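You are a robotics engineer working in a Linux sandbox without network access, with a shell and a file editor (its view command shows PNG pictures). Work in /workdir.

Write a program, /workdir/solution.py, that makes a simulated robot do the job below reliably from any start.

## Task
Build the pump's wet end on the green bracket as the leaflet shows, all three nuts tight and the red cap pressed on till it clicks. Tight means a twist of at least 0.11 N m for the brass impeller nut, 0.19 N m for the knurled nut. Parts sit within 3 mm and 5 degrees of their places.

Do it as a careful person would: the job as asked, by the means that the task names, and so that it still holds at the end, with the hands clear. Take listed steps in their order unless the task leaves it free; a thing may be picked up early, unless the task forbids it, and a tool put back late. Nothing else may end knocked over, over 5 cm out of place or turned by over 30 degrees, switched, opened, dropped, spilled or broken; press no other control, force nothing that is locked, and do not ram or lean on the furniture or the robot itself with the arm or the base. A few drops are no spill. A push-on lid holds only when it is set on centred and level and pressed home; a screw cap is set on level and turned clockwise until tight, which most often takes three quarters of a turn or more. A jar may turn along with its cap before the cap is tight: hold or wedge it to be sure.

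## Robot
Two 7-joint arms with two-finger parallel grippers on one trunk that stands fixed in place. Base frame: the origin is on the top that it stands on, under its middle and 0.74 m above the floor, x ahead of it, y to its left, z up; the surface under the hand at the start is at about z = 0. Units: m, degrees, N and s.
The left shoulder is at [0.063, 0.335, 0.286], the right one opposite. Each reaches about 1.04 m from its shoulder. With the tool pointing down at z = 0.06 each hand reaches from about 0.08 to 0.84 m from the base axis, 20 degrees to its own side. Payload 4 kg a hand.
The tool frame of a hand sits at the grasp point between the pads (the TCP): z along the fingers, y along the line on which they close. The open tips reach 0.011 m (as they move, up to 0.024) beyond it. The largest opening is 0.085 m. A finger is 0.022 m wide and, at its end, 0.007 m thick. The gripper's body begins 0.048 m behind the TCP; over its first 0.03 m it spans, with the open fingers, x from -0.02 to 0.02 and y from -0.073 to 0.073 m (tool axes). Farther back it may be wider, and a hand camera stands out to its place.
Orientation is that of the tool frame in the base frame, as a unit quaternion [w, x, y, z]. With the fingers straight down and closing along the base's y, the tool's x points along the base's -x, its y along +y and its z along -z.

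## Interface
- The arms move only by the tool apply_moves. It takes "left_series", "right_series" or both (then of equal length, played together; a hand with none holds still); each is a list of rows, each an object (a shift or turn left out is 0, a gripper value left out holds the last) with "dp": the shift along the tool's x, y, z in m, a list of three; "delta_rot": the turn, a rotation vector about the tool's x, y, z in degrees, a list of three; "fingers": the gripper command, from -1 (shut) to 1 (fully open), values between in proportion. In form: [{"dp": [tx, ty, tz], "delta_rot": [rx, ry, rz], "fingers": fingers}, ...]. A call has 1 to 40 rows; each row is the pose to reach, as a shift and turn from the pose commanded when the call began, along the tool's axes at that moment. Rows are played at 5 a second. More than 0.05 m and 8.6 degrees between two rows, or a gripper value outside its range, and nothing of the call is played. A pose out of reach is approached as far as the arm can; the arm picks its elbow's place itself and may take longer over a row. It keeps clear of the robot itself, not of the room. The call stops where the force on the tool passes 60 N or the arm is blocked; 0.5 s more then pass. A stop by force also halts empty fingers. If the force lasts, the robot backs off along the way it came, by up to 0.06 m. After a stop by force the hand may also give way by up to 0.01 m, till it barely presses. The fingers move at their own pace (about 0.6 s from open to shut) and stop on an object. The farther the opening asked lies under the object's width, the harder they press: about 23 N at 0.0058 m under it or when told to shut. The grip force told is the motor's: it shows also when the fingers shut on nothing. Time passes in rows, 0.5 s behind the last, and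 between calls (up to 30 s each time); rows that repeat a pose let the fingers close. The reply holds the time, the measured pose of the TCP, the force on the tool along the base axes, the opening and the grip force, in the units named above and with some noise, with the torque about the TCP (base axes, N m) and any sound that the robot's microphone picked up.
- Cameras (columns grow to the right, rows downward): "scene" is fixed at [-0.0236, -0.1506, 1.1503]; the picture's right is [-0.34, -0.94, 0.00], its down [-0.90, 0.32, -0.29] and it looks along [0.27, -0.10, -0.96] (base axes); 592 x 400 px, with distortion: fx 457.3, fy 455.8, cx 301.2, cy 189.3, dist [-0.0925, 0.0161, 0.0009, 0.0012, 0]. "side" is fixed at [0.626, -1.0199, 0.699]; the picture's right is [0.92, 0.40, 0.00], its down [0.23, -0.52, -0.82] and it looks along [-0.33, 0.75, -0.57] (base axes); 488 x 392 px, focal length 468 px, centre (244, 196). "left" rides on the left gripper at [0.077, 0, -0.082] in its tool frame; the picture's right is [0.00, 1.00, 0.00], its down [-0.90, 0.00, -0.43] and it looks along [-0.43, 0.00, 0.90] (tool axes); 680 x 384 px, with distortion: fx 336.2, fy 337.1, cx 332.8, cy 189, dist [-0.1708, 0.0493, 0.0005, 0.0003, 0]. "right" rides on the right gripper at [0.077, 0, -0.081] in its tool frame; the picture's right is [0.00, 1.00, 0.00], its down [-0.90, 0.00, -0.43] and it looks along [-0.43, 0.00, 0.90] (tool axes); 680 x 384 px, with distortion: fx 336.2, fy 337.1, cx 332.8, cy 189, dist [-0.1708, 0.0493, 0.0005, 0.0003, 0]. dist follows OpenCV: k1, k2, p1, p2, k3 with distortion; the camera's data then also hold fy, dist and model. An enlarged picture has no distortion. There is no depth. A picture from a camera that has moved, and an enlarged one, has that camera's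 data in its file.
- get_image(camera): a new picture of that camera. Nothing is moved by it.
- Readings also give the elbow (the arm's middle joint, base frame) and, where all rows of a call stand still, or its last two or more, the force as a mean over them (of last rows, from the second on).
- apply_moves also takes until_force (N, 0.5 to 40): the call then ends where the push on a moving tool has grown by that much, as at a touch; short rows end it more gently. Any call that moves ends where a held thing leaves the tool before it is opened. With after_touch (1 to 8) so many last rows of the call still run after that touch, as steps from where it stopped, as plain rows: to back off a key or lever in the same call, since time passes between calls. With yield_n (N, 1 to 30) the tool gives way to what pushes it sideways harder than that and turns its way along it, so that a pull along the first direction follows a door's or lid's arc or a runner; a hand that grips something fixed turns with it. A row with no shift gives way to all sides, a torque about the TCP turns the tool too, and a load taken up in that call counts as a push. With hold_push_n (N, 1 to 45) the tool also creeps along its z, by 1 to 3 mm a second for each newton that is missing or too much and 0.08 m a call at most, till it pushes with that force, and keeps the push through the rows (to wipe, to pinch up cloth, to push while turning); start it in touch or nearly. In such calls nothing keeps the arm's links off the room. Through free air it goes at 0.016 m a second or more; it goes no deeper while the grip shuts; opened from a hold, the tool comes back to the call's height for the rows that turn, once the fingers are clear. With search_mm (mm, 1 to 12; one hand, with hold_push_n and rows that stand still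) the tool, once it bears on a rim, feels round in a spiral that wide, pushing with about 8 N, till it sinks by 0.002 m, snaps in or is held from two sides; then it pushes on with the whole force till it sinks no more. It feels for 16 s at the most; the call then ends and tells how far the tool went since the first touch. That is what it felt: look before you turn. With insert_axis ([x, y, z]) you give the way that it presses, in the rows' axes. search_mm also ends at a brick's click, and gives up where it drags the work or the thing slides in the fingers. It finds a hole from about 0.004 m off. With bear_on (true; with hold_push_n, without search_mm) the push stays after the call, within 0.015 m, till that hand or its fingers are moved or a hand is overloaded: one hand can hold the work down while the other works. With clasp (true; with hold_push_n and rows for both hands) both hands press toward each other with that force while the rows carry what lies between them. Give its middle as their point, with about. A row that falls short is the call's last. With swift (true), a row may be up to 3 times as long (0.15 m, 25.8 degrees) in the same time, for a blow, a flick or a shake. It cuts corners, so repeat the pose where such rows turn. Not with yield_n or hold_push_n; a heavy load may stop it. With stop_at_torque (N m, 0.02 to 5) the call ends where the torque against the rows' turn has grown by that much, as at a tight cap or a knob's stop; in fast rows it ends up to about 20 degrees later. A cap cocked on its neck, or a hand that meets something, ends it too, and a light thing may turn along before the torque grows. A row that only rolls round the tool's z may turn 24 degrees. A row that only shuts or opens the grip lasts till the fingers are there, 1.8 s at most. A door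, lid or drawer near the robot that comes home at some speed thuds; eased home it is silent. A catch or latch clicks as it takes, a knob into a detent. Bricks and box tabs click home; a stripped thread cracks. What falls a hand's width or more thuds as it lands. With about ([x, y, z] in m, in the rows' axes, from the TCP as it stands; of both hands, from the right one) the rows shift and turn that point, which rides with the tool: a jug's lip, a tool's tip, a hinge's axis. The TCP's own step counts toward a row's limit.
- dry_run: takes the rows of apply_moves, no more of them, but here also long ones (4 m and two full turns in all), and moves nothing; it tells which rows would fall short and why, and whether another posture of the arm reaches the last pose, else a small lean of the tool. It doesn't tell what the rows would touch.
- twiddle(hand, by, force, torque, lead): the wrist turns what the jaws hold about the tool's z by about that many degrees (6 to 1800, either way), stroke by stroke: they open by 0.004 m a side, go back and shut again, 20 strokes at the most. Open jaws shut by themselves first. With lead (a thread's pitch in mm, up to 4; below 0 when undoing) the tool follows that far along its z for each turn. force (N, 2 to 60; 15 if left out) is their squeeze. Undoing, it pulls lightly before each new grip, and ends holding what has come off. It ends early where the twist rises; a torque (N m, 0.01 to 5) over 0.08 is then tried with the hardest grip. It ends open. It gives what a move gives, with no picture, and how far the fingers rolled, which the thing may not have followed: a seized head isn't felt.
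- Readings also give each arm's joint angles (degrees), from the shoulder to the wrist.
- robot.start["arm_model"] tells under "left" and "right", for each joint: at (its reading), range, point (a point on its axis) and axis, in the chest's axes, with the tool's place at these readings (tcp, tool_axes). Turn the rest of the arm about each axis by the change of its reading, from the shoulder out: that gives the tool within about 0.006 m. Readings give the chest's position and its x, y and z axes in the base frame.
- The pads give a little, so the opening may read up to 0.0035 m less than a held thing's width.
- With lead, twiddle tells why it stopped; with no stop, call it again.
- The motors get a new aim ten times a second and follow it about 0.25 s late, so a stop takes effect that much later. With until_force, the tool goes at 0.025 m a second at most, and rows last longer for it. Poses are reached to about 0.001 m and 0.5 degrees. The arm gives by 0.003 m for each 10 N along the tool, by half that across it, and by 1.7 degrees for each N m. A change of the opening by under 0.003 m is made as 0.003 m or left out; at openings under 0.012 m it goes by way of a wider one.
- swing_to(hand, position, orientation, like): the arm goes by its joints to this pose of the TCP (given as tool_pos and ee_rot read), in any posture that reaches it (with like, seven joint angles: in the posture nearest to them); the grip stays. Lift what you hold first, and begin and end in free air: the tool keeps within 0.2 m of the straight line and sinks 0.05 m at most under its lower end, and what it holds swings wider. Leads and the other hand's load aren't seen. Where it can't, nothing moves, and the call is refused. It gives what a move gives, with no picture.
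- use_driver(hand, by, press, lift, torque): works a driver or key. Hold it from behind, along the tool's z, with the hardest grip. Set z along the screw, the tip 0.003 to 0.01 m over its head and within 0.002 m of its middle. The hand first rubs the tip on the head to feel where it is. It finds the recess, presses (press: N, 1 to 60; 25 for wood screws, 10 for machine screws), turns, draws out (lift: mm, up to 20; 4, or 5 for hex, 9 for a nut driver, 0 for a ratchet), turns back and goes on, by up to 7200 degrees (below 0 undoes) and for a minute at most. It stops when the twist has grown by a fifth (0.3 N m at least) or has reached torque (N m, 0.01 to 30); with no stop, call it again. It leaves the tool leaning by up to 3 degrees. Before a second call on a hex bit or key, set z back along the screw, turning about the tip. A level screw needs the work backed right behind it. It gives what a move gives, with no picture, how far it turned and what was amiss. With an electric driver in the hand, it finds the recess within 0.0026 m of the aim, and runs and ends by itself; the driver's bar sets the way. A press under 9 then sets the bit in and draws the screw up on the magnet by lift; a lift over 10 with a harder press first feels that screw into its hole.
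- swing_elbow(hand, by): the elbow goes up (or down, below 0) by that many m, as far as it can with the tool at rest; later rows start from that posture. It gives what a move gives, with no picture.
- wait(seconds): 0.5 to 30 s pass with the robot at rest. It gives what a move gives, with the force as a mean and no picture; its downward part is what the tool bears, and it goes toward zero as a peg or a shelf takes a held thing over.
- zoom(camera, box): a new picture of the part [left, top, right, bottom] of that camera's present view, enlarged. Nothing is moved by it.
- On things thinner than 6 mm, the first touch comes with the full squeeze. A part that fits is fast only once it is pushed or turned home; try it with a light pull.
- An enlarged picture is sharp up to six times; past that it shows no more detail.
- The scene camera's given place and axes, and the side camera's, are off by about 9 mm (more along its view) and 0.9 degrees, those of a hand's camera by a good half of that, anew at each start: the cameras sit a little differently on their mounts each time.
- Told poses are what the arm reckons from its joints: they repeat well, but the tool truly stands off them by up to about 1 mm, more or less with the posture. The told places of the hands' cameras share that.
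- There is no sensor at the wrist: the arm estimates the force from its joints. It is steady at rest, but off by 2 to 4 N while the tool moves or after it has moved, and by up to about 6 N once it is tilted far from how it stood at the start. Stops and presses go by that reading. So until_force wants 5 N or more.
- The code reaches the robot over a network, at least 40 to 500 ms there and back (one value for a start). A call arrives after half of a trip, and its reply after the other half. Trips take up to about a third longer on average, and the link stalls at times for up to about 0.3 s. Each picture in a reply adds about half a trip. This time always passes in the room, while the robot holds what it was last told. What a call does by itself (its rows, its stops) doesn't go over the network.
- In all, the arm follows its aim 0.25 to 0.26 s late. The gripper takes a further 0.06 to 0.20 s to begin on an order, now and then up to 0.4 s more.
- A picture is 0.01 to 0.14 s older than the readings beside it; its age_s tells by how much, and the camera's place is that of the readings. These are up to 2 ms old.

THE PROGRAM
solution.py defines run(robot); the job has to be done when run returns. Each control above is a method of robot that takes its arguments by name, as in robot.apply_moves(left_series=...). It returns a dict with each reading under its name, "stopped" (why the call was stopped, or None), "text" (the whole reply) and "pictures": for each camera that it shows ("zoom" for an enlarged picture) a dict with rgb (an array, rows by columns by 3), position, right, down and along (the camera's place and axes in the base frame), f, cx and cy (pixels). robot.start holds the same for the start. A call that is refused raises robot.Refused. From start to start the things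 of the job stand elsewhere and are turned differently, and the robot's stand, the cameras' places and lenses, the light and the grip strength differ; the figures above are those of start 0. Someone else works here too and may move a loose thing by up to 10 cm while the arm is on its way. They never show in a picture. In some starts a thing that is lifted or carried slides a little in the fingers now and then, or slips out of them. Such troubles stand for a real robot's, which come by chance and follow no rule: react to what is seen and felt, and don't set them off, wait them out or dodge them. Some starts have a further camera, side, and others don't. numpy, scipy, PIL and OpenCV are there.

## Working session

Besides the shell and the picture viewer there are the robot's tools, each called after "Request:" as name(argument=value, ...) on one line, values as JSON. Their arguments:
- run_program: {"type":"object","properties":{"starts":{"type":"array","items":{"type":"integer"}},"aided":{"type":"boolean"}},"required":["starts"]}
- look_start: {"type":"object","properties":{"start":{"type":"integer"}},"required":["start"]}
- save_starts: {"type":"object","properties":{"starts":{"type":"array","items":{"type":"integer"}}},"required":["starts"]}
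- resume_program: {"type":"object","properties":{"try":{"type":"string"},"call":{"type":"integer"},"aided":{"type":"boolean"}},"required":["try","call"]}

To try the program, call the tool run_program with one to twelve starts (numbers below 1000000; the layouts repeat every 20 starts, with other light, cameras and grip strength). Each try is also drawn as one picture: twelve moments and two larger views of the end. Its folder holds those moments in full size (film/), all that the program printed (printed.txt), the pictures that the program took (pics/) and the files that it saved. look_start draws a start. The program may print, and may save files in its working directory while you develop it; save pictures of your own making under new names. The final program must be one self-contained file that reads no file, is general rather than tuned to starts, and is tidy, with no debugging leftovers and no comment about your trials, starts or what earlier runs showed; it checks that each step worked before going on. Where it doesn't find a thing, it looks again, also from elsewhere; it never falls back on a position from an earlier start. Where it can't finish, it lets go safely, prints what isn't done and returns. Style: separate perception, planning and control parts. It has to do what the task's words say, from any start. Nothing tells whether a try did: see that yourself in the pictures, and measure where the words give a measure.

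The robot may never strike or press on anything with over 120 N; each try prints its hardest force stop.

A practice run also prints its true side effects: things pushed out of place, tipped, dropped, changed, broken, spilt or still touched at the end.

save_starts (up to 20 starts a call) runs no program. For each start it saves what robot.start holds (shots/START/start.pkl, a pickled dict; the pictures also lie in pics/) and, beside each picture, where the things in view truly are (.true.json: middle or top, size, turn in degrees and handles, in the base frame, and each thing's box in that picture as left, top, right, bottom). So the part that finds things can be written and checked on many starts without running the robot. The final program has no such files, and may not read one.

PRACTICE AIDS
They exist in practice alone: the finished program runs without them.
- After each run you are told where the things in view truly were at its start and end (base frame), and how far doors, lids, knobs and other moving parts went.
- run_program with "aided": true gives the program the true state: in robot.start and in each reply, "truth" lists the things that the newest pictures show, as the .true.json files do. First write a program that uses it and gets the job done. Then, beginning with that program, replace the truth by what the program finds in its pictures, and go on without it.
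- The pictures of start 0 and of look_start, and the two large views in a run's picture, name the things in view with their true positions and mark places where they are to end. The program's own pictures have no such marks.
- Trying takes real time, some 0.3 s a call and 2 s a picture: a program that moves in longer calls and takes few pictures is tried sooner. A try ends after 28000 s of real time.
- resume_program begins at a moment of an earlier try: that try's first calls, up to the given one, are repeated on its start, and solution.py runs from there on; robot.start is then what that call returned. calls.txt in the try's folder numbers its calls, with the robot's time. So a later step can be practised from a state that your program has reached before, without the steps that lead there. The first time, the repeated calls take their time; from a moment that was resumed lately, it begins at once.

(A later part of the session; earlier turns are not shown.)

```bash
cd /workdir && cat src/e_*.py
```

```text
# ======================================================================================
# Planning: reach, clearance, routes, grasps and lookouts
# ======================================================================================

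HOVER = 0.055          # how far over its grasp a hand stops to look
LEAN_UNDER = -35       # how far a hand can lean at the bench with its camera under it
LEANS_OVER = (46, 35)  # and with its camera over it, as far as there is room
TOIL_OF_ONE_TURN = 125  # of standing up a part that lies on its side, in the units of a grasp's cost
LEAST_SLACK = -4       # how far an arm may leave its comfortable range to reach a part
HOME_HEIGHT = 0.42
PARKING_HEIGHT = 0.5
ARM_SPACING = 0.19     # the least distance between the middle lines of the two arms


class Arm:
    """An arm's joints, and its reach as reckoned with the elbow straight up."""

    def __init__(self, start, side):
        model = start["arm_model"][side]
        chest = Pose(start["chest position"], nearest_rotation(np.transpose(start["chest axes"])))
        joints = chest.out(model["point"])
        self.joints = list(zip(joints, model["axis"] @ chest.R.T, model["at"]))
        self.tool = chest @ Pose(model["tcp"], nearest_rotation(np.transpose(model["tool_axes"])))
        self.shoulder = np.r_[joints[0, :2], joints[1, 2]]
        self.upper, self.fore = length(joints[3] - joints[1]), length(joints[5] - joints[3])
        self.wrist_to_tcp = length(self.tool.p - joints[5])
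        self.sense, self.limits = np.sign(model["axis"][0][2]), np.array(model["range"])
        self.wall_gap = None                   # tells how far points are from the wall
        self.neighbour = np.full((1, 3), 9.0)  # points along the other arm
        self.parking = None

    def links(self, angles):
        """For these joint angles: the tool's pose, a point on each joint's axis, and those axes."""
        frame, points, axes = Pose(), [], []
        for (point, axis, zero), angle in zip(self.joints, angles):
            points.append(frame.out(point))
            axes.append(frame.R @ axis)
            R = turn(axis * (angle - zero))
            frame = frame @ Pose(point - R @ point, R)
        return frame @ self.tool, np.array(points), np.array(axes)

    def elbow_path(self, angles, poses):
        """Where the elbow wanders as the robot takes the tool through these poses, with the least turning of its joints."""
        for pose in poses:
            free = np.ones(7, bool)
            for _ in range(3):
                tool, points, axes = self.links(angles)
                jacobian = np.vstack([np.cross(axes, tool.p - points).T, axes.T]) * free
                miss = np.r_[pose.p - tool.p, np.radians(rotvec_of(pose.R @ tool.R.T))]
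                wanted = angles + np.degrees(jacobian.T @ np.linalg.solve(jacobian @ jacobian.T + 1e-4 * np.eye(6), miss))
                angles = np.clip(wanted, *self.limits.T)
                free &= angles == wanted
            yield points[3]

    def posture(self, tool):
        """The seven joint angles for a pose of the tool, or None if it is too far away."""
        down = tool.R[:, 2]
        span = tool.p - down * self.wrist_to_tcp - self.shoulder
        a, b, d = self.upper, self.fore, length(span)
        if not abs(a - b) < d < a + b:
            return None
        azimuth = heading(span)
        elbow = 180 - np.degrees(np.arccos((a * a + b * b - d * d) / (2 * a * b)))
        shoulder = np.degrees(np.arccos(span[2] / d) - np.arccos((a * a + d * d - b * b) / (2 * a * d)))
        hinge = direction(azimuth + 90)
        forearm = turn(hinge * (shoulder + elbow)) @ UP
        twist = np.degrees(np.arctan2(down @ hinge, down @ np.cross(hinge, forearm)))
        wrist_hinge = turn(forearm * twist) @ hinge
        roll = np.degrees(np.arctan2(wrist_hinge @ tool.R[:, 0], -wrist_hinge @ tool.R[:, 1]))
        bend = np.degrees(np.arccos(np.clip(forearm @ down, -1, 1)))
        return np.array([self.sense * azimuth, shoulder, 0, elbow, -self.sense * twist, bend, self.sense * roll])

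    def elbow(self, angles):
        return self.shoulder + self.upper * turn(direction(self.sense * angles[0] + 90) * angles[1])[:, 2]

    def skeleton(self, elbow, tool):
        """Points along the arm and in its camera."""
        joints = np.array([self.shoulder, elbow, *tool.out([[0, 0, -self.wrist_to_tcp], [0, 0, 0], [0.07, 0, -0.14]])])
        share = np.array([0, 0.25, 0.5, 0.75])[:, None, None]
        return np.vstack([(joints[:3] + share * (joints[1:4] - joints[:3])).reshape(-1, 3), joints[3:]])

    def slack(self, tool, elbow_room=0.15):
        """By about how many degrees the arm stays inside a comfortable range, off the wall and off the other arm."""
        angles = self.posture(tool)
        if angles is None:
            return -90.0
        low, high = self.limits[:, 0] + [5, 5, 0, 20, 85, 125, 15], self.limits[:, 1] - [5, 5, 0, 3, 85, 5, 15]
        elbow = self.elbow(angles)
        room = min(3 * (self.wall_gap(elbow) - elbow_room), cdist(self.skeleton(elbow, tool), self.neighbour).min() - ARM_SPACING)
        return float(min(np.minimum(angles - low, high - angles).min(), np.degrees(room / self.upper)))

    def polar(self, tool):
        """A pose as radius and azimuth from the shoulder, height, yaw from that azimuth (0 to 360), and lean."""
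        span = tool.p - self.shoulder
        lean = np.degrees(np.arcsin(-tool.R[:, 2] @ direction(tool.yaw)))
        return np.array([length(span[:2]), heading(span), tool.p[2], (tool.yaw - heading(span)) % 360, lean])

    def from_polar(self, radius, azimuth, height, yaw, lean):
        return Pose.tool(self.shoulder * [1, 1, 0] + direction(azimuth) * radius + UP * height, azimuth + yaw, lean)


@lru_cache(maxsize=None)
def hand_points(opening_mm):
    """Points that fill the fingers, the gripper's body, the camera and the wrist, in the tool frame."""
    boxes = finger_boxes(opening_mm * MM)
    return np.vstack([box_points(*box, 6 * MM) for box in boxes[:2]] + [box_points(*box, 14 * MM) for box in boxes[2:]]
                     + [box_points(*box, 25 * MM) for box in HAND_BOXES])


class Room:
    """What stands on the bench."""

    def __init__(self, arms):
        self.bracket, self.leaflet = None, None
        self.cartons = {sign: CARTON_CORNER[0] for sign in (1, -1)}  # how far to each side of the leaflet there are none
        self.loose = []
        self.built = []
        self.upset = set()  # the kinds of which a part may have fallen over
        self.misses = []    # the grasps that came to nothing
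        self.robot = [*ROBOT_STAND, *((*arm.shoulder[:2], 0.06, 0.36) for arm in arms)]
        for arm in arms:
            arm.wall_gap = self.wall_gap

    def wall_gap(self, points):
        return LEAFLET_SIZE[1] / 2 - self.leaflet.into(points)[..., 1] if self.leaflet else np.ones(np.shape(points)[:-1])

    def known(self, kind=None):
        """The loose parts, of one kind or of any, about which there is no doubt."""
        return [thing for thing in self.loose if thing.is_sure and kind in (None, thing.kind.part)]

    def misses_at(self, thing):
        return [miss for miss in self.misses if length(miss.thing.pose.p - thing.pose.p) < 0.015]

    def unbuilt(self, kind):
        return sum(step.kind is kind for step in STEPS) - sum(thing.kind is kind for thing in self.built)

    def possible(self):
        """The kinds that can still be on the bench, in all the ways that they may lie there."""
        return [kind for kind in PARTS + TIPPED if self.unbuilt(kind.part) and (kind in PARTS or kind.part in self.upset)]

    def resting_pose(self, pose, eye):
        """Where a part rests that seems to an eye to have this pose on the bench: there, or up on the bracket's plate."""
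        raised = pose.shifted((eye - pose.p) * PLATE_TOP / eye[2])
        return raised if box_gaps(self.bracket.into([raised.p]), *PLATE)[0] < 3 * MM else pose

    def pillars(self, without=None):
        """The obstacles that count as upright cylinders, as rows of x, y, radius and top."""
        rows = list(self.robot)
        for thing in [Thing(BRACKET, self.bracket)] + self.built + self.loose:
            if thing is not without:
                rows += [(*thing.pose.out([x, y, 0])[:2], r, thing.pose.p[2] + top) for x, y, r, top in thing.kind.pillars]
        return np.array(rows)

    def gaps(self, points, pillars, plate_counts=True):
        """For each point, the distance to the furniture, to the bracket's plate and to these pillars."""
        x, y, radius, top = np.transpose(pillars)
        beside = np.hypot(points[:, :1] - x, points[:, 1:2] - y) - radius
        to_pillars = np.maximum(beside, points[:, 2:] - top).min(1, initial=0.15)
        to_plate = box_gaps(self.bracket.into(points), *PLATE) if plate_counts else to_pillars
        x, y, z = self.leaflet.into(points).T
        _, back, height = LEAFLET_RISE
        over_face = (z * back - (y - LEAFLET_FOOT[1]) * height) / length(LEAFLET_RISE)
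        to_leaflet = np.max([np.abs(x) - LEAFLET_SIZE[0] / 2, LEAFLET_FOOT[1] - y, over_face, z - height], axis=0) - 5 * MM
        along_wall = np.minimum(self.cartons[1] - x, self.cartons[-1] + x)
        to_cartons = np.max([along_wall, CARTON_CORNER[1] - y, z - CARTON_CORNER[2]], axis=0)
        return np.min([to_pillars, box_gaps(points, *STAND_PLATE), to_plate, to_leaflet, to_cartons, self.wall_gap(points)], axis=0)

    def clearance(self, points, without=None):
        """The least distance from these points to anything on the bench, but for one thing and the plate if it rests there."""
        pillars = self.pillars(without)
        near = np.linalg.norm(pillars[:, :2] - points.mean(0)[:2], axis=1) - pillars[:, 2] < 0.35
        return float(self.gaps(points, pillars[near], not without or without.footing.p[2] < PLATE_TOP / 2).min())

    def free_cells(self, margin=0.0):
        """Places all over the bench, up to a margin from its edges, where a part can stand."""
        cells = self.leaflet.out(box_points((margin - 0.64, margin - 0.7, 0), (0.64 - margin, 0.06, 0), 0.04)[::2])
        return cells[self.gaps(cells + UP * 0.005, self.robot) > 0.005]

    def in_sight(self, eye, cells):
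        """Which cells neither the furniture nor the robot's own stand hides from an eye."""
        rays = cells[:, None] + (eye - cells)[:, None] * np.linspace(0.04, 0.7, 10)[:, None]
        return (self.gaps(rays.reshape(-1, 3), self.robot).reshape(len(cells), -1) > 0).all(1)


def between(start, goal, share):
    return Pose(start.p + (goal.p - start.p) * share, start.R @ turn(rotvec_of(start.R.T @ goal.R) * share))


def straight(start, goal, step=0.04, angle=7.0):
    """Poses along the straight way from start to goal, no farther apart than a step and an angle."""
    count = int(max(length(goal.p - start.p) / step, length(rotvec_of(start.R.T @ goal.R)) / angle)) + 1
    return [between(start, goal, i / count) for i in range(1, count + 1)]


def sweep(arm, corners):
    """Poses through corners given in the arm's polar terms."""
    poses = []
    for a, b in zip(corners, corners[1:]):
        dr, azimuth, dz, yaw, lean = b - a
        way = length([dr, np.radians(azimuth) * max(a[0], b[0]), dz])
        count = int(max(way / 0.04, np.hypot(azimuth + yaw, lean) / 7, abs(azimuth) / 7, abs(yaw) / 9)) + 1
        poses += [arm.from_polar(*(a + (b - a) * i / count)) for i in range(1, count + 1) if not np.allclose(a, b)]
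    return poses or [arm.from_polar(*corners[-1])]


def low_ways(first, last):
    """Ways, in polar terms, that keep to the height of their start as long as they can and rise only near their end."""
    for share, turned, extra in product((0.8, 0.65, 0.5, 0.35, 0.2, 0), (last, first), (0, 0.025)):
        foot = np.r_[(first + (last - first) * share)[:2], first[2], turned[3:]]
        yield [first, foot, *(np.r_[end[:2], last[2] + extra, end[3:]] for end in (foot, last)), last]


def high_ways(first, last):
    """Ways, in polar terms, that go up, across and down again, the lowest first."""
    ways = []
    for height in (0.12, 0.17, 0.22, 0.28, 0.36, 0.46):
        for inner, outer in ((0.3, 0.62), (0.42, 0.5), (0.27, 0.3), (0.55, 0.6)):
            over = [np.r_[np.clip(end[0], inner, outer), end[1], max(height, end[2]), end[3:]] for end in (first, last)]
            middle = (over[0] + over[1]) / 2
            ways += [over, [over[0], np.r_[middle[:3], over[0][3:]], np.r_[middle[:3], over[1][3:]], over[1]]]
    raised = [end + [0, 0, 0.06, 0, 0] for end in (first, last)]
    return [[first, *raised[:min(count, 1)], *way, *raised[1:count], last] for count in (0, 1, 2) for way in ways]


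def winding_ways(first, last, is_clear):
    """A way, in polar terms, found by growing two random trees toward each other; or none."""
    random, stride, trees = np.random.default_rng(0), np.array([0.03, 4, 0.03, 9, 7]), ([[first]], [[last]])
    low = np.minimum(first, last).clip(None, [0.3, 180, 0.15, 180, 0]) - [0.15, 15, 0.03, 70, 25]
    high = np.maximum(first, last).clip([0.5, -180, 0.42, 180, 0]) + [0.12, 15, 0.08, 70, 25]

    def grow(tree, target):
        branch = min(tree, key=lambda branch: length((branch[-1] - target) / stride))
        steps = np.linspace(branch[-1], target, int(length((target - branch[-1]) / stride)) + 2)[1:]
        for corner in takewhile(is_clear, steps):
            branch = branch + [corner]
            tree.append(branch)
        return branch

    for i in range(400):
        branch = grow(trees[i % 2], random.uniform(low, high))
        other = grow(trees[1 - i % 2], branch[-1])
        if np.allclose(branch[-1], other[-1]):
            yield (branch + other[::-1])[::-1 if i % 2 else 1]
            return


def plan_route(arm, room, start, goal, body, loaded):
    """A way from start to goal on which the body (points in the tool frame) keeps clear, or None. Loads are carried low."""
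    ends = [(end.p, room.clearance(end.out(body)) - 2 * MM) for end in (start, goal)]
    least_slack = min(0, arm.slack(start), arm.slack(goal)) - 1

    def is_clear(pose):
        least_gap = min(0.025, *(gap + 0.12 * max(0, length(pose.p - end) - 0.03) for end, gap in ends))
        return arm.slack(pose) >= least_slack and room.clearance(pose.out(body)) >= least_gap

    first, last = arm.polar(start), arm.polar(goal)
    low = low_ways(first, last) if loaded and first[2] + 0.03 < last[2] < 0.25 else []
    winding = winding_ways(first, last, lambda corner: is_clear(arm.from_polar(*corner)))
    routes = (sweep(arm, corners)[:-1] + [goal] for corners in chain(low, [[first, last]], high_ways(first, last), winding))
    return next((poses for poses in routes if all(map(is_clear, poses[::4])) and all(map(is_clear, poses))), None)


def eye_pose(mount, point, yaw, lean, distance):
    """The tool's pose from which its camera sees a point at that distance, a little over the picture's middle."""
    camera = Pose.tool([0, 0, 0], yaw, lean) @ mount
    return Pose.tool(point - camera.out([0, -0.1 * distance, distance]), yaw, lean)


def plan_eyes(arm, room, mount, point, yaw, lean, distance):
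    """Clear poses in reach that see the point about as asked (yaw counts from the arm's azimuth), best first."""
    azimuth = heading(point - arm.shoulder)
    changes = sorted(product((0, -20, 20, -45, 45, -90, 90), (0, -10, 10, -20, 20, -35, 35), (0, -0.04, 0.05)),
                     key=lambda change: abs(change[0]) / 2 + abs(change[1]) + abs(change[2]) * 300)
    for by_yaw, by_lean, by_distance in changes:
        pose = eye_pose(mount, point, azimuth + yaw + by_yaw, lean + by_lean, distance + by_distance)
        if arm.slack(pose) > 3 and room.clearance(pose.out(hand_points(85))) > 0.03:
            yield pose


def plan_home(arm, room, yaw=180.0):
    """A pose high over the free bench, where the arm has room to change its posture."""
    toward = heading(room.bracket.p - arm.shoulder)
    poses = [arm.from_polar(radius, toward + by, HOME_HEIGHT, np.clip(yaw, 30, 330), 0)
             for by, radius in product((0, -10, 10, -20, 20, -35, 35), (0.38, 0.42, 0.32))]
    return max(poses, key=lambda pose: min(room.clearance(pose.out(hand_points(85))), 0.1) + min(arm.slack(pose), 0))


def plan_parking(arm, room, other_arm):
    """The place to wait, far from the work and the other arm, to which the arm can swing straight from its home.

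    The arm is folded, unless its shoulder is so near the wall that it has to stretch out along it.
    """
    home, elbow_room = plan_home(arm, room), min(0.15, room.wall_gap(arm.shoulder) + 0.015)
    for radius, height in ((0.3, PARKING_HEIGHT), (0.5, HOME_HEIGHT)):
        ways = [sweep(arm, [arm.polar(home), np.array([radius, azimuth, height, 180, 0])]) for azimuth in range(-120, 121, 5)]
        ways.sort(key=lambda way: -sum(length((way[-1].p - point)[:2]) for point in (room.bracket.p, other_arm.shoulder)))
        for way in ways:
            if all(arm.slack(pose, elbow_room) > 0 and room.clearance(pose.out(hand_points(85))) > 0.06 for pose in way):
                return way[-1]
    return home


def plan_lookout(hands, room, cells, worth, height):
    """The hand and the pose from which the most worth of the bench's cells is in sight; the first hand is preferred."""
    choices = []
    for hand, radius, azimuth, yaw, lean in product(hands, (0.32, 0.42, 0.52, 0.6), range(-105, 106, 15), (145, 180, 215), (0, 18)):
        pose = hand.arm.from_polar(radius, azimuth, height, yaw, lean)
        if hand.arm.slack(pose) > 3:
            camera = pose @ hand.mount
            pixels = hand.lens.pixels(camera.into(cells))
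            seen = hand.lens.holds(pixels, 25) & (pixels[:, 1] < 0.66 * hand.lens.size[1])
            seen &= np.linalg.norm(cells[:, :2] - camera.p[:2], axis=1) < 0.85 * camera.p[2]
            choices.append((worth * seen * (1 if hand is hands[0] else 0.6), hand, pose))
    best, best_worth = (None, None), 0.0
    for gain, hand, pose in sorted(choices, key=lambda choice: -choice[0].sum()):
        if gain.sum() > best_worth and room.clearance(pose.out(hand_points(85))) > 0.05:
            total = gain[gain > 0][room.in_sight((pose @ hand.mount).p, cells[gain > 0])].sum()
            if total > best_worth:
                best, best_worth = (hand, pose), total
    return best


@dataclass(frozen=True, eq=False)
class Grasp:
    thing: Thing
    side: str
    yaw: float
    lean: float
    cost: float = 0.0
    suits: bool = True  # whether the part can be fitted as it is held
    skew: float = 0.0   # how far the fingers are turned from its flats, or from its axis if it is propped

    @property
    def opening(self):
        return self.thing.kind.grip_width + 12 * MM

    @property
    def pose(self):
        """The pads' lowest corner ends at the part's grip level, and the part's middle lies between them."""
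        kind, tool = self.thing.kind, Pose.tool([0, 0, 0], self.yaw, self.lean)
        if self.thing.is_propped:
            tips = self.thing.pose.out(UP * max(kind.grip_level, 4 * MM))
            return tool.shifted(tips - tool.out(UP * tip_reach(kind.grip_width)))
        low_side = -1 if self.lean > 0 else 1
        if not self.lean:
            inward = FINGER_WIDTH / 2
        else:
            inward = 20 * MM if abs(self.lean) == kind.lean else 9 * MM * np.tan(np.radians(45 - abs(self.lean)))
        corner = self.thing.pose.p - direction(self.yaw) * low_side * inward + UP * kind.grip_level
        return tool.shifted(corner - tool.out([low_side * FINGER_WIDTH / 2, 0, tip_reach(kind.grip_width)]))

    @property
    def hover(self):
        return self.pose.shifted(UP * HOVER)

    @property
    def part_in_hand(self):
        """The pose of the part in the tool frame."""
        return self.pose.inverse() @ self.thing.pose @ self.thing.kind.attitude

    def likeness(self, other):
        """What it adds to this grasp's cost that the other one has failed."""
        if other.side != self.side or length(other.thing.pose.p - self.thing.pose.p) > 0.015:
            return 0
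        return 3 + 7 * (other.lean == self.lean) + 15 * (abs(wrap(other.yaw - self.yaw)) < 40)

    def adjusted(self, thing):
        """The same grasp on the part as it has now been seen."""
        squared = (thing.kind.flats or thing.kind.lies) and not thing.is_propped
        return replace(self, thing=thing, yaw=self.yaw + squared * wrap(thing.pose.yaw + self.skew - self.yaw, 60))


def suits_fitting(arm, room, kind, lean):
    """Whether an arm can fit a part that it holds with this lean."""
    if kind is not kind.part or abs(lean) != kind.lean:
        return False
    if not lean:
        return True
    seated = Thing(kind, room.bracket @ next(step.seat for step in STEPS if step.kind is kind))
    poses = [Grasp(seated, "", room.bracket.yaw + yaw, lean).pose for yaw in (90, 270)]
    return any(min(arm.slack(pose), arm.slack(pose.shifted(UP * 0.12))) > 6 for pose in poses)


def plan_righting(part):
    """For a part with this pose in the tool frame: the leans at which to set it down, best first, each with a price.

    It is stood upright, or nearly so, if the hand can lean that far; else it is laid on its side, or at worst on its head.
    """
    upright, choices = np.degrees(np.arctan2(part.R[0, 2], -part.R[2, 2])), []
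    for (tilt, price), most in product(((0, 0), (90, 70), (-90, 70), (180, 140)), LEANS_OVER):
        wanted = wrap(upright + tilt)
        lean = float(np.clip(wanted, LEAN_UNDER, most))
        choices.append((price + 2 * abs(wanted - lean), lean))
    return sorted(set(choices))[:3]


def grasp_angles(thing):
    """The yaws and leans at which a part may be taken, each with its skew. A propped part is best taken along its axis."""
    kind = thing.kind
    if thing.is_propped:
        angles = [(heading(thing.pose.R[:, 2] * sign) + by, thing.pose.tilt * sign + more, 1 + abs(by) + 2 * abs(more))
                  for sign, by, more in product((1, -1), (0, -20, 20), (0, -8, 8))]
        angles += [(yaw, 0, 60) for yaw in range(0, 360, 20)]
        return [(yaw, lean, skew) for yaw, lean, skew in angles if LEAN_UNDER <= lean <= max(LEANS_OVER)]
    turns = range(0, 360, 180 if kind.lies else 20 if kind.flats else 15)
    leans = (0, 12, -12, 20, -20, 30, -30, 40) if kind is kind.part else (0, -12, -20, -28, LEAN_UNDER, 20, *LEANS_OVER)
    return [(thing.pose.yaw + by, lean, kind.flats * wrap(by, 60)) for lean, by in product(leans, turns)]


def plan_grasps(arms, room, thing, most_toil=np.inf):
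    """The ways to take a part. They cost the toil that is left before it can be fitted, and any lack of room."""
    misses = room.misses_at(thing)
    for (side, arm), (yaw, lean, skew) in product(arms.items(), grasp_angles(thing)):
        grasp = Grasp(thing, side, yaw, lean, suits=not skew and suits_fitting(arm, room, thing.kind, lean), skew=skew)
        toil = 0 if grasp.suits else 60 + abs(lean) / 2 + abs(skew) + 2 * plan_righting(grasp.part_in_hand)[0][0]
        slack = min(arm.slack(grasp.pose), arm.slack(grasp.hover)) if toil <= most_toil else -np.inf
        if slack < LEAST_SLACK:
            continue
        points = grasp.pose.out(hand_points(round(grasp.opening / MM)))
        gap = min(room.clearance(points + UP * HOVER * share, thing) for share in (0, 0.5, 1))
        if gap > 0:
            doubt = sum(10 + grasp.likeness(miss) for miss in misses)
            strain = 2 * max(0, 8 - slack) + 20 * max(0, -slack) + 0.06 * abs(arm.polar(grasp.pose)[3] - 180)
            yield replace(grasp, cost=toil + doubt + strain + 500 * MM / (gap + 4 * MM))


def plan_set_downs(arms, side, room, held, body, lean):
    """Poses of the tool at this lean that set the held part down where it can well be taken again, best first."""
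    arm, height = arms[side], -Pose.tool([0, 0, 0], 0, lean).out(body)[:, 2].min()
    cells = room.free_cells(0.1)
    free = room.gaps(cells + UP * 3 * MM, room.pillars()) - held.kind.radius
    costs = 1 / np.clip(free, 0.01, 0.08) + 25 * np.linalg.norm(cells - room.bracket.p, axis=1)
    for i in np.argsort(costs):
        span = (cells[i] - arm.shoulder)[:2]
        for yaw in sorted(range(45, 316, 15), key=lambda yaw: abs(yaw - 180)) if free[i] > 0.025 and 0.3 < length(span) < 0.66 else ():
            tool = Pose.tool([0, 0, 0], heading(span) + yaw, lean)
            pose = tool.shifted(cells[i] - tool.out(held.pose.p)).at_height(height)
            if min(arm.slack(pose), arm.slack(pose.shifted(UP * HOVER))) > 5 and room.clearance(pose.out(body)) > 0.018:
                thing = at_rest(held.kind, pose @ held.pose)
                toil = 0 if thing.kind in PARTS else TOIL_OF_ONE_TURN * (1 if thing.kind.lies else 2.2)
                if any(grasp.cost < toil + 45 for grasp in plan_grasps(arms, room, thing, toil)):
                    yield pose
                elif thing.kind.lies:
                    continue
                break


def at_rest(kind, pose):
    """What becomes of a part that is let go in this pose, just over the bench."""
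    rest = min([kind] + [other for other in TIPPED if other.part is kind], key=lambda other: abs(other.attitude.tilt - pose.tilt))
    return Thing(rest, Pose.upright(pose.out(UP * rest.waist) * [1, 1, 0], pose.yaw if rest is kind else heading(pose.R[:, 2])))


def tool_over(held, seat, yaw):
    """The tool's pose, at about that yaw, that holds a part upright on a seat and turned to fit it."""
    tool = Pose.tool([0, 0, 0], yaw)
    part = tool @ held.pose
    if part.tilt > 1.5 and held.kind not in NUTS:
        hinge = np.cross(part.R[:, 2], UP)
        tool = Pose(R=turn(hinge / length(hinge) * part.tilt)) @ tool
    if held.kind in (IMPELLER, COVER):
        tool = Pose(R=turn(UP * wrap(seat.yaw - (tool @ held.pose).yaw, held.kind.period))) @ tool
    return tool.shifted(seat.p - (tool @ held.pose).p)


def plan_fitting_yaw(arm, held, seat, bracket):
    """The tool's yaw for fitting a part, clear of the studs and with the wrist near its middle.

    An upright hand closes across the line of the studs; one that leans has to lean square to that line.
    """
    middle = 260 if held.kind in NUTS else 180

    def cost(yaw):
        pose = tool_over(held, seat.at_height(0.15), yaw)
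        across = 0 if held.kind in (COVER, CAP, *NUTS) else abs(wrap(pose.yaw - bracket.yaw, 180))
        slack = min(arm.slack(pose), arm.slack(tool_over(held, seat, yaw)))
        return max(across, 10) + 0.25 * abs(arm.polar(pose)[3] - middle) + 20 * max(0, 8 - slack)
    return min(bracket.yaw + (np.array([90, 270]) if held.kind.lean else np.arange(0, 360, 10)), key=cost)
```

```bash
cd /workdir && cat src/f_*.py src/g_*.py
```

```text
# ======================================================================================
# Control: the hands
# ======================================================================================

ELBOW_FROM_WALL = 0.115  # the least distance of an elbow's middle


class Trouble(Exception):
    """A step did not work out."""


class Link:
    """The line to the robot, with its latest readings and the sounds that it has heard."""

    def __init__(self, robot):
        self.robot, self.readings, self.sounds = robot, robot.start, ""

    def call(self, name, **arguments):
        try:
            reply = getattr(self.robot, name)(**arguments)
        except self.robot.Refused as refusal:
            raise Trouble(f"the robot refused {name}: {refusal}") from refusal
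        if "left_tool_pos" in reply:
            self.readings = reply
        self.sounds += str(reply.get("heard") or "")
        return reply

    def has_heard(self, *sounds):
        return any(sound in self.sounds for sound in sounds)


class Hand:
    """One arm with its gripper and its camera."""

    def __init__(self, link, side):
        self.link, self.side, self.arm = link, side, Arm(link.readings, side)
        picture = link.readings["pictures"][side]
        self.lens = Lens(picture)
        self.told_mount = self.pose.inverse() @ told_camera(picture)
        self.mount_error = Pose()
        self.bracket = None        # where this hand finds the bracket
        self.aim = self.pose       # the pose last commanded
        self.opening = WIDEST      # the opening last commanded
        self.held = None           # a Thing, its pose in the tool frame
        self.grip = 0.0            # the opening at which it was taken

    def reading(self, name):
        return self.link.readings[f"{self.side}_{name}"]

    @property
    def pose(self):
        w, x, y, z = self.reading("ee_rot")
        return Pose(self.reading("tool_pos"), Rotation.from_quat([x, y, z, w]).as_matrix())

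    @property
    def width(self):
        return self.reading("grip_width")

    @property
    def angles(self):
        return np.array(self.reading("joint angles"))

    @property
    def twist(self):
        """How far the elbow has wandered round from its place on top."""
        return abs(self.angles[2])

    @property
    def winding(self):
        """How far the tool is rolled from the middle of the wrist's range."""
        roll = self.arm.sense * self.angles[6]
        return roll + wrap(self.arm.polar(self.aim)[3] - 180 - roll)

    @property
    def skeleton(self):
        return self.arm.skeleton(np.array(self.reading("elbow")), self.pose)

    @property
    def mount(self):
        return self.told_mount @ self.mount_error

    @property
    def body(self):
        """Points of the hand and of what it holds, in the tool frame."""
        if self.held:
            return np.vstack([hand_points(round(self.grip / MM)), self.held.pose.out(self.held.kind.hull)])
        return hand_points(round(max(self.opening, self.width) / MM))

    @property
    def load(self):
        """The pose of what it holds."""
        return self.pose @ self.held.pose

    def rows(self, poses):
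        steps = [self.aim.inverse() @ pose for pose in poses]
        fingers = float(np.clip(2 * self.opening / WIDEST - 1, -1, 1))
        return {f"{self.side}_series": [{"dp": step.p.tolist(), "delta_rot": rotvec_of(step.R).tolist(), "fingers": fingers}
                                        for step in steps]}

    def safe_rows(self, poses, least_gap):
        """How many of the poses may go into one call: few if they take the elbow near the wall, none that take it too near."""
        gaps = self.arm.wall_gap(np.array(list(self.arm.elbow_path(self.angles, poses))))
        clear, far = (int(np.cumprod(gaps > least).sum()) for least in (least_gap, least_gap + 0.08))
        return min(clear, far + 4)

    def follow(self, poses, rest=0, **options):
        """Moves through the poses and rests for so many rows. Returns why it was stopped, or None."""
        poses, stopped, lifts = list(poses) + [poses[-1]] * rest, None, 0
        least_gap = min(ELBOW_FROM_WALL, self.arm.wall_gap(np.array(self.reading("elbow"))) - 8 * MM)
        while poses and not stopped:
            batch = list(takewhile(lambda pose: length(rotvec_of(self.aim.R.T @ pose.R)) < 165, poses[:40]))
            count = len(batch) if options else self.safe_rows(batch, least_gap)
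            if not count:
                lifts += 1
                self.link.call("swing_elbow", hand=self.side, by=0.3)
                stopped = "the elbow would meet the wall" if lifts > 12 else None
                continue
            stopped = self.link.call("apply_moves", **self.rows(poses[:count]), **options)["stopped"]
            self.aim, poses = poses[count - 1], poses[count:]
            if any("out of reach" in name for name in self.link.readings):
                stopped = stopped or "the arm fell short"
        if stopped or "hold_push_n" in options:
            self.aim = self.pose
        if self.held and (self.width < self.grip / 2 or "left the tool" in str(stopped)):
            name, self.held = self.held.kind.name, None
            raise Trouble(f"the {name} left the fingers")
        return stopped

    def move(self, goal, rest=0):
        """A straight move through free air."""
        stopped = self.follow(straight(self.aim, goal), rest)
        if stopped:
            raise Trouble(stopped)

    def feel(self, goal, force, step=0.01):
        """A slow straight move that ends at a touch, with the aim on its line. Returns the touch's height, or None."""
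        start, way = self.aim, goal.p - self.aim.p
        if not self.follow(straight(start, goal, step), rest=1, until_force=force):
            return None
        height = self.pose.p[2]
        self.follow([self.aim])
        self.aim = between(start, goal, (self.pose.p - start.p) @ way / max(way @ way, MM ** 2))
        return height

    def lower(self, goal, force, deep_enough, step=0.01):
        """Feels its way down toward the goal. Returns False if it is stopped twice at the same height, above deep_enough."""
        last = np.inf
        for _ in range(4):
            height = self.feel(goal, force, step)
            if height is None or height < deep_enough:
                if height and self.pose.p[2] > height + 0.7 * MM:
                    self.move(self.aim.at_height(height + 0.3 * MM))
                return True
            if abs(height - last) < MM:
                break
            last = height
            self.move(goal.at_height(last + 3 * MM), rest=1)
        return False

    def feel_about(self):
        """Bears down on what it touches and feels round in a small spiral for the way in."""
        self.follow([self.aim], rest=2, hold_push_n=9, search_mm=2, insert_axis=(-UP @ self.aim.R).tolist())

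    def settle(self, goal, within=0.35 * MM):
        """Goes to a pose and takes out what the arm misses it by. Short steps stick, so each new try takes a run-up."""
        self.move(goal, rest=2)
        for attempt in range(7):
            miss, askew = self.pose.p - goal.p, length(rotvec_of(goal.R.T @ self.pose.R)) > 0.7
            if length(miss[:2]) < within and abs(miss[2]) < MM and not askew:
                return
            self.aim = Pose(goal.p + miss * (1 if length(miss) > MM else 0.5), self.pose.R if askew else goal.R)
            self.follow([goal.shifted(direction(140 * attempt) * 2.5 * MM + UP * MM), goal], rest=2)

    def set_opening(self, opening):
        self.opening = opening
        self.follow([self.aim], rest=1)

    def let_go(self):
        self.held = None
        self.set_opening(min(WIDEST, self.grip + 9 * MM))

    def swing(self, goal):
        """Goes by the joints to a pose high over everything, and into the posture with the elbow up."""
        x, y, z, w = Rotation.from_matrix(goal.R).as_quat()
        stopped = self.link.call("swing_to", hand=self.side, position=goal.p.tolist(), orientation=[w, x, y, z],
                                 like=self.arm.posture(goal).tolist())["stopped"]
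        self.aim = self.pose if stopped else goal
        if stopped:
            raise Trouble(stopped)

    def can_follow(self, poses):
        """Whether the robot finds these poses in reach and clear of itself."""
        poses = poses[::-1][::len(poses) // 40 + 1][::-1]
        return "fall short" not in self.link.call("dry_run", **self.rows(poses))["text"]

    def roll(self, by):
        now = self.arm.polar(self.aim)
        stopped = self.follow(sweep(self.arm, [now, now + [0, 0, 0, by, 0]]), rest=1)
        if stopped:
            raise Trouble(stopped)

    def unwind(self):
        """Rolls back by a flat or two if the wrist is near the end of its range."""
        if abs(self.winding) > 145 or abs(self.angles[6]) > 150:
            self.roll(-120 * np.sign(self.winding))

    def twiddle(self, by, pitch, torque):
        """Turns the nut between the open fingers. Returns whether the twist rose to the torque.

        The hand first goes back by whole flats, so that its strokes keep to the middle of the wrist's range.
        """
        flats = round((np.sign(by) * min(abs(by), 180) / 2 - self.winding) / 60)
        if flats:
            self.roll(60 * flats)
        stopped = self.link.call("twiddle", hand=self.side, by=float(by), force=15, torque=torque, lead=pitch)["stopped"]
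        self.aim, self.opening = Pose.tool(self.pose.p, self.pose.yaw), self.width
        if stopped and "twist" not in stopped:
            raise Trouble(stopped)
        self.unwind()
        return bool(stopped)

    def view_of(self, picture):
        """A picture of this hand's camera, with the fingers marked as hiding what lies behind them."""
        camera = told_camera(picture) @ self.mount_error
        view = View(picture, camera, camera @ self.mount.inverse())
        for low, high in finger_boxes(self.width):
            view.cover(view.tool.out(box_points(np.minimum(low, high) - MM, np.maximum(low, high) + MM)))
        return view

    def look(self, points=None):
        """A view of everything ahead, or an enlarged one of these points."""
        if points is None:
            return self.view_of(self.link.call("get_image", camera=self.side)["pictures"][self.side])
        pixels = self.lens.pixels((self.pose @ self.mount).into(points))
        return self.zoom(zoom_box(pixels, self.lens.size))

    def look_at(self, thing, margin=5 * MM):
        low, high = np.array([[-1, -1, 0], [1, 1, 0]]) * thing.kind.radius + [[0, 0, 0], [0, 0, thing.kind.height]]
        return self.look(thing.pose.out(box_points(low - margin, high + margin)))

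    def zoom(self, box):
        return self.view_of(self.link.call("zoom", camera=self.side, box=box)["pictures"]["zoom"])


# ======================================================================================
# Control: getting about, and looking round the bench
# ======================================================================================

MOST_TWIST = 55
# The yaws and leans from which a hand looks at the bracket.
ROUND_THE_BRACKET = ((180, 15), (115, -10), (245, -10), (180, -25), (140, 10), (220, 10), (90, 0), (270, 0))


class Crew:
    """The two hands. One of them works while the other waits out of the way."""

    def __init__(self, robot):
        self.link = Link(robot)
        self.hands = {side: Hand(self.link, side) for side in SIDES}
        self.arms = {side: hand.arm for side, hand in self.hands.items()}
        self.room = Room(self.arms.values())
        self.active = None

    def other(self, hand):
        return next(other for other in self.hands.values() if other is not hand)

    def go(self, hand, goal, rest=0):
        route = plan_route(hand.arm, self.room, hand.aim, goal, hand.body, hand.held)
        stopped = hand.follow(route, rest) if route else "there is no clear way"
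        if stopped:
            raise Trouble(stopped)

    def try_to_go(self, hand, goal, beyond=()):
        """Goes to the goal, and comes to rest there, if the robot can get there and to the poses beyond it."""
        route = plan_route(hand.arm, self.room, hand.aim, goal, hand.body if hand.held else hand_points(85), hand.held)
        if not route or not hand.can_follow(route + list(beyond)):
            return False
        stopped = hand.follow(route, rest=4)
        if stopped:
            raise Trouble(stopped)
        return True

    def go_home(self, hand, most_twist=MOST_TWIST):
        """Takes a hand high over the bench, and there brings its elbow up again if it has wandered."""
        home = plan_home(hand.arm, self.room, hand.arm.polar(hand.aim)[3])
        self.go(hand, home)
        if hand.twist > most_twist:
            hand.swing(home)

    def park(self, hand):
        self.go_home(hand)
        hand.swing(hand.arm.parking)
        self.active = None

    def park_both(self):
        """Gives each arm its place to wait and takes it there, the one that is in the other's way first."""
        waiting = sorted(self.hands.values(), key=lambda hand: length(hand.pose.p - self.room.bracket.p))
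        for hand in waiting:
            hand.arm.parking = plan_parking(hand.arm, self.room, self.other(hand).arm)
        for _ in range(6):
            hand = waiting.pop(0)
            hand.arm.neighbour = self.other(hand).skeleton
            try:
                self.park(hand)
            except Trouble:
                waiting.append(hand)
            if not waiting:
                for hand in self.hands.values():
                    hand.arm.neighbour = self.other(hand).skeleton
                return
        raise Trouble("the arms cannot get out of each other's way")

    def engage(self, hand):
        """Makes this the working hand, with its elbow well up."""
        if self.active is not hand:
            if self.active:
                self.park(self.active)
            hand.arm.neighbour = self.other(hand).skeleton
            hand.swing(plan_home(hand.arm, self.room))
            self.active = hand
        elif hand.twist > MOST_TWIST and not hand.held:
            self.go_home(hand)

    def travel(self, hand, goal, rest=0):
        self.engage(hand)
        self.go(hand, goal, rest)

    def turn_eye(self, hand, point, yaw, lean, distance):
        """Turns the hand's camera on a point, from about the side that is asked. Returns whether that could be done."""
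        self.engage(hand)
        poses = plan_eyes(hand.arm, self.room, hand.mount, point, yaw, lean, distance)
        return any(self.try_to_go(hand, pose) for pose in islice(poses, 8))


class Scout:
    """Finds out where things are, and enters them in the room."""

    def __init__(self, crew):
        self.crew, self.room, self.hands = crew, crew.room, list(crew.hands.values())
        self.fixed_cameras = {name: Lens(picture) for name, picture in crew.link.readings["pictures"].items() if name not in SIDES}

    def fixed_view(self, camera, box=None):
        if box:
            picture = self.crew.link.call("zoom", camera=camera, box=box)["pictures"]["zoom"]
        else:
            picture = self.crew.link.call("get_image", camera=camera)["pictures"][camera]
        return View(picture, told_camera(picture))

    def wide_views(self):
        return [self.fixed_view(camera) for camera in self.fixed_cameras] + [hand.look() for hand in self.hands]

    def map_bench(self):
        """Finds the bracket and the leaflet, and takes the arms out of the way."""
        self.room.bracket, views = self.seek_bracket()
        self.place_leaflet(views, self.room.bracket.nudged([0, 300, 0, 0, 0, 0]))
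        self.crew.park_both()

    def seek_bracket(self):
        """Returns the bracket's pose and the views that were taken. Till it is found, the hands only draw back and turn."""
        for turn_by in (0, 0, 45, -45, 90, -90, None):
            views = self.wide_views()
            bracket = find_bracket(views[-2:]) or find_bracket(
                [self.fixed_view(camera, box) for camera, lens in self.fixed_cameras.items() for box in tile_boxes(lens.size)])
            if bracket:
                return bracket, views
            for hand in self.hands if turn_by is not None else ():
                now = hand.arm.polar(hand.aim)
                drawn_back = np.r_[min(now[0], 0.3), now[1], HOME_HEIGHT, now[3:]]
                turned = np.r_[drawn_back[:3], 180 + turn_by, 0] if now[0] < 0.31 else drawn_back
                hand.follow(sweep(hand.arm, [now, drawn_back, turned]), rest=3)
        raise Trouble("the bracket is nowhere to be seen")

    def place_leaflet(self, views, near):
        leaflet, _ = fit_leaflet(views, near, 0.15, np.arange(-9, 10, 3))
        self.room.leaflet, _ = fit_leaflet(views, leaflet, 0.02, np.arange(-3, 4))

    def bracket_shape(self, bracket):
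        return BRACKET.shape.among([(thing.kind.shape, bracket.inverse() @ thing.pose) for thing in self.room.built])

    def calibrate(self, hand):
        """Looks at the bracket from several sides, to learn how the hand's camera sits and where the bracket is."""
        if hand.bracket:
            return
        near, sightings, span = self.room.bracket, [], 0.04
        hand.opening = WIDEST
        for yaw, lean in ROUND_THE_BRACKET:
            if not self.crew.turn_eye(hand, near.out([0, 0, 0.06]), yaw, lean, 0.29):
                continue
            view = hand.look(near.out(box_points((-0.07 - span, -0.05 - span, 0), (0.07 + span, 0.05 + span, SHAFT_TOP))))
            seen = fit_bracket_closely(view, self.bracket_shape(near), near, span)
            if seen.score > 0.45:
                sightings.append((view.camera, view.camera.inverse() @ seen.pose))
                near, span = Pose.upright(seen.pose.p * [1, 1, 0], seen.pose.yaw), 0.02
            answers = [solve_mount(chosen, near) for chosen in combinations(sightings, 4)]
            mount_error, bracket, miss = min(answers, key=lambda answer: answer[2], default=(None, None, np.inf))
            if miss < 0.5 * MM:
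                first = not any(other.bracket for other in self.hands)
                hand.mount_error, hand.bracket, self.room.bracket = mount_error, bracket, bracket
                if first:
                    self.check_leaflet(hand)
                return
        raise Trouble(f"the {hand.side} camera's views of the bracket do not agree")

    def check_leaflet(self, hand):
        """Looks at the leaflet with a camera that is known to be true."""
        leaflet = self.room.leaflet
        yaw = (leaflet.yaw + 90 - heading(leaflet.p - hand.arm.shoulder)) % 360
        if self.crew.turn_eye(hand, leaflet.out([0, -0.07, 0.04]), np.clip(yaw, 110, 250), 0, 0.45):
            self.place_leaflet([hand.look()], leaflet)

    def mask(self, view):
        """Marks what hides the bench in a view. While a fallen part is missing, the top of the plate counts as bench."""
        profile = (LEAFLET_FOOT * 1.06, -LEAFLET_FOOT, LEAFLET_FOOT + LEAFLET_RISE * [1, 1, 1.03])
        corners = [point + [sign * 0.51 * LEAFLET_SIZE[0], 0, 0] for sign in (1, -1) for point in profile]
        view.cover(self.room.leaflet.out(np.vstack([np.linspace(a, b, 12) for a, b in product(corners, corners)])))
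        for box in PLATE_RIMS if self.misses_any(self.room.upset) else [PLATE]:
            view.cover(self.room.bracket.out(box_points(box[0] * [1, 1, 0] - MM, box[1] + MM)))
        view.cover(box_points(*STAND_PLATE, 0.02))
        for thing in [Thing(BRACKET, self.room.bracket)] + self.room.built:
            for drum in thing.kind.drums:
                view.cover(thing.pose.out(drum))
        for x, y, radius, top in self.room.robot:
            view.cover(np.vstack([ring_points(radius, z, 8) for z in np.linspace(0, top, 12)]) + [x, y, 0])
        return view

    def missing(self, kind):
        """How many parts of a kind are neither built in nor known to be on the bench."""
        return self.room.unbuilt(kind) - len(self.room.known(kind))

    def misses_any(self, kinds):
        return any(self.missing(kind) > 0 for kind in kinds)

    def identify(self, hand, guesses):
        """Takes an enlarged look at a place; returns the part that stands there, or None."""
        largest = max(guesses, key=lambda guess: guess.kind.radius)
        span = 12 * MM if any(guess.kind in self.room.upset for guess in guesses) else 4 * MM
        return recognise(self.mask(hand.look_at(largest, span + 4 * MM)), guesses, span, self.room.possible())

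    def scan(self, hand, views):
        """Enters the parts that these views of the hand's camera show."""
        guesses = []
        for top, kind in product([TopView(self.mask(view)) for view in views], filter(self.room.unbuilt, PARTS)):
            guesses += top.candidates(kind, 0.28 if kind.faint else 0.45)
            if kind in self.room.upset and self.missing(kind) > 0:
                guesses += top.lumps(kind)
        guesses = [replace(guess, pose=self.room.resting_pose(guess.pose, views[0].camera.p)) for guess in guesses]
        guesses.sort(key=lambda guess: -guess.score)
        for sign, known in self.room.cartons.items():
            self.room.cartons[sign] = free_of_cartons(views, self.room.leaflet, sign, known)
        while guesses:
            place = guesses[0].pose.p
            here = [guess for guess in guesses if length(guess.pose.p - place) < 12 * MM]
            guesses = [guess for guess in guesses if guess not in here]
            on_free_bench = self.room.gaps(place[None] + UP * 0.005, self.room.robot)[0] > -0.02
            is_new = all(length(thing.pose.p - place) > min(thing.kind.radius, 0.022) + 0.008 for thing in self.room.known())
            thing = self.identify(hand, here) if on_free_bench and is_new else None
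            if thing:
                self.enter(thing)

    def enter(self, thing):
        """Adds a part to the room. If that makes one too many stand upright, the nearest of them has been moved there."""
        distance = lambda other: length(other.pose.p - thing.pose.p)
        self.room.loose = [other for other in self.room.loose if other.is_sure or distance(other) > 0.02]
        thing.doubted = len(self.room.misses_at(thing)) >= 2
        others = [other for other in self.room.known(thing.kind) if other.kind is thing.kind]
        if thing.is_sure and len(others) >= self.room.unbuilt(thing.kind) > 0:
            self.room.loose.remove(min(others, key=distance))
        self.room.loose.append(thing)

    def survey(self, kinds, around, height, looks):
        """Looks over the bench, outward from a place, until no part of these kinds is missing."""
        cells = self.room.free_cells()
        worth = np.exp(-np.linalg.norm(cells - around * [1, 1, 0], axis=1) / 0.15)
        for _ in range(looks):
            if not self.misses_any(kinds):
                return
            hands = sorted(self.hands, key=lambda hand: hand is not self.crew.active)
            hand, pose = plan_lookout(hands, self.room, cells, worth, height)
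            if hand is None:
                return
            self.calibrate(hand)
            hand.opening = WIDEST
            self.crew.engage(hand)
            eye = (pose @ hand.mount).p
            near = np.linalg.norm((cells - eye)[:, :2], axis=1) < eye[2]
            worth[near] *= 0.7
            if self.crew.try_to_go(hand, pose):
                views = [hand.zoom(box) for box in tile_boxes(hand.lens.size)]
                self.scan(hand, views)
                patches = cells[:, None] + ring_points(0.025, 0.01, 6)
                shown = np.any([view.shows(view.pixels(patches)).all(1) for view in views], axis=0)
                worth[near & shown & self.room.in_sight(eye, cells)] *= 0.02

    def search_round_bracket(self, kind):
        """Looks for a part on and beside the bracket's plate, where it may be hidden from all sides but one."""
        hand, bracket = self.crew.active, self.room.bracket
        for yaw, lean in ROUND_THE_BRACKET[:4]:
            if self.missing(kind) > 0 and self.crew.turn_eye(hand, bracket.p, yaw, lean, 0.35):
                self.scan(hand, [hand.look(bracket.out(box_points(*PLATE * 1.4)))])
```

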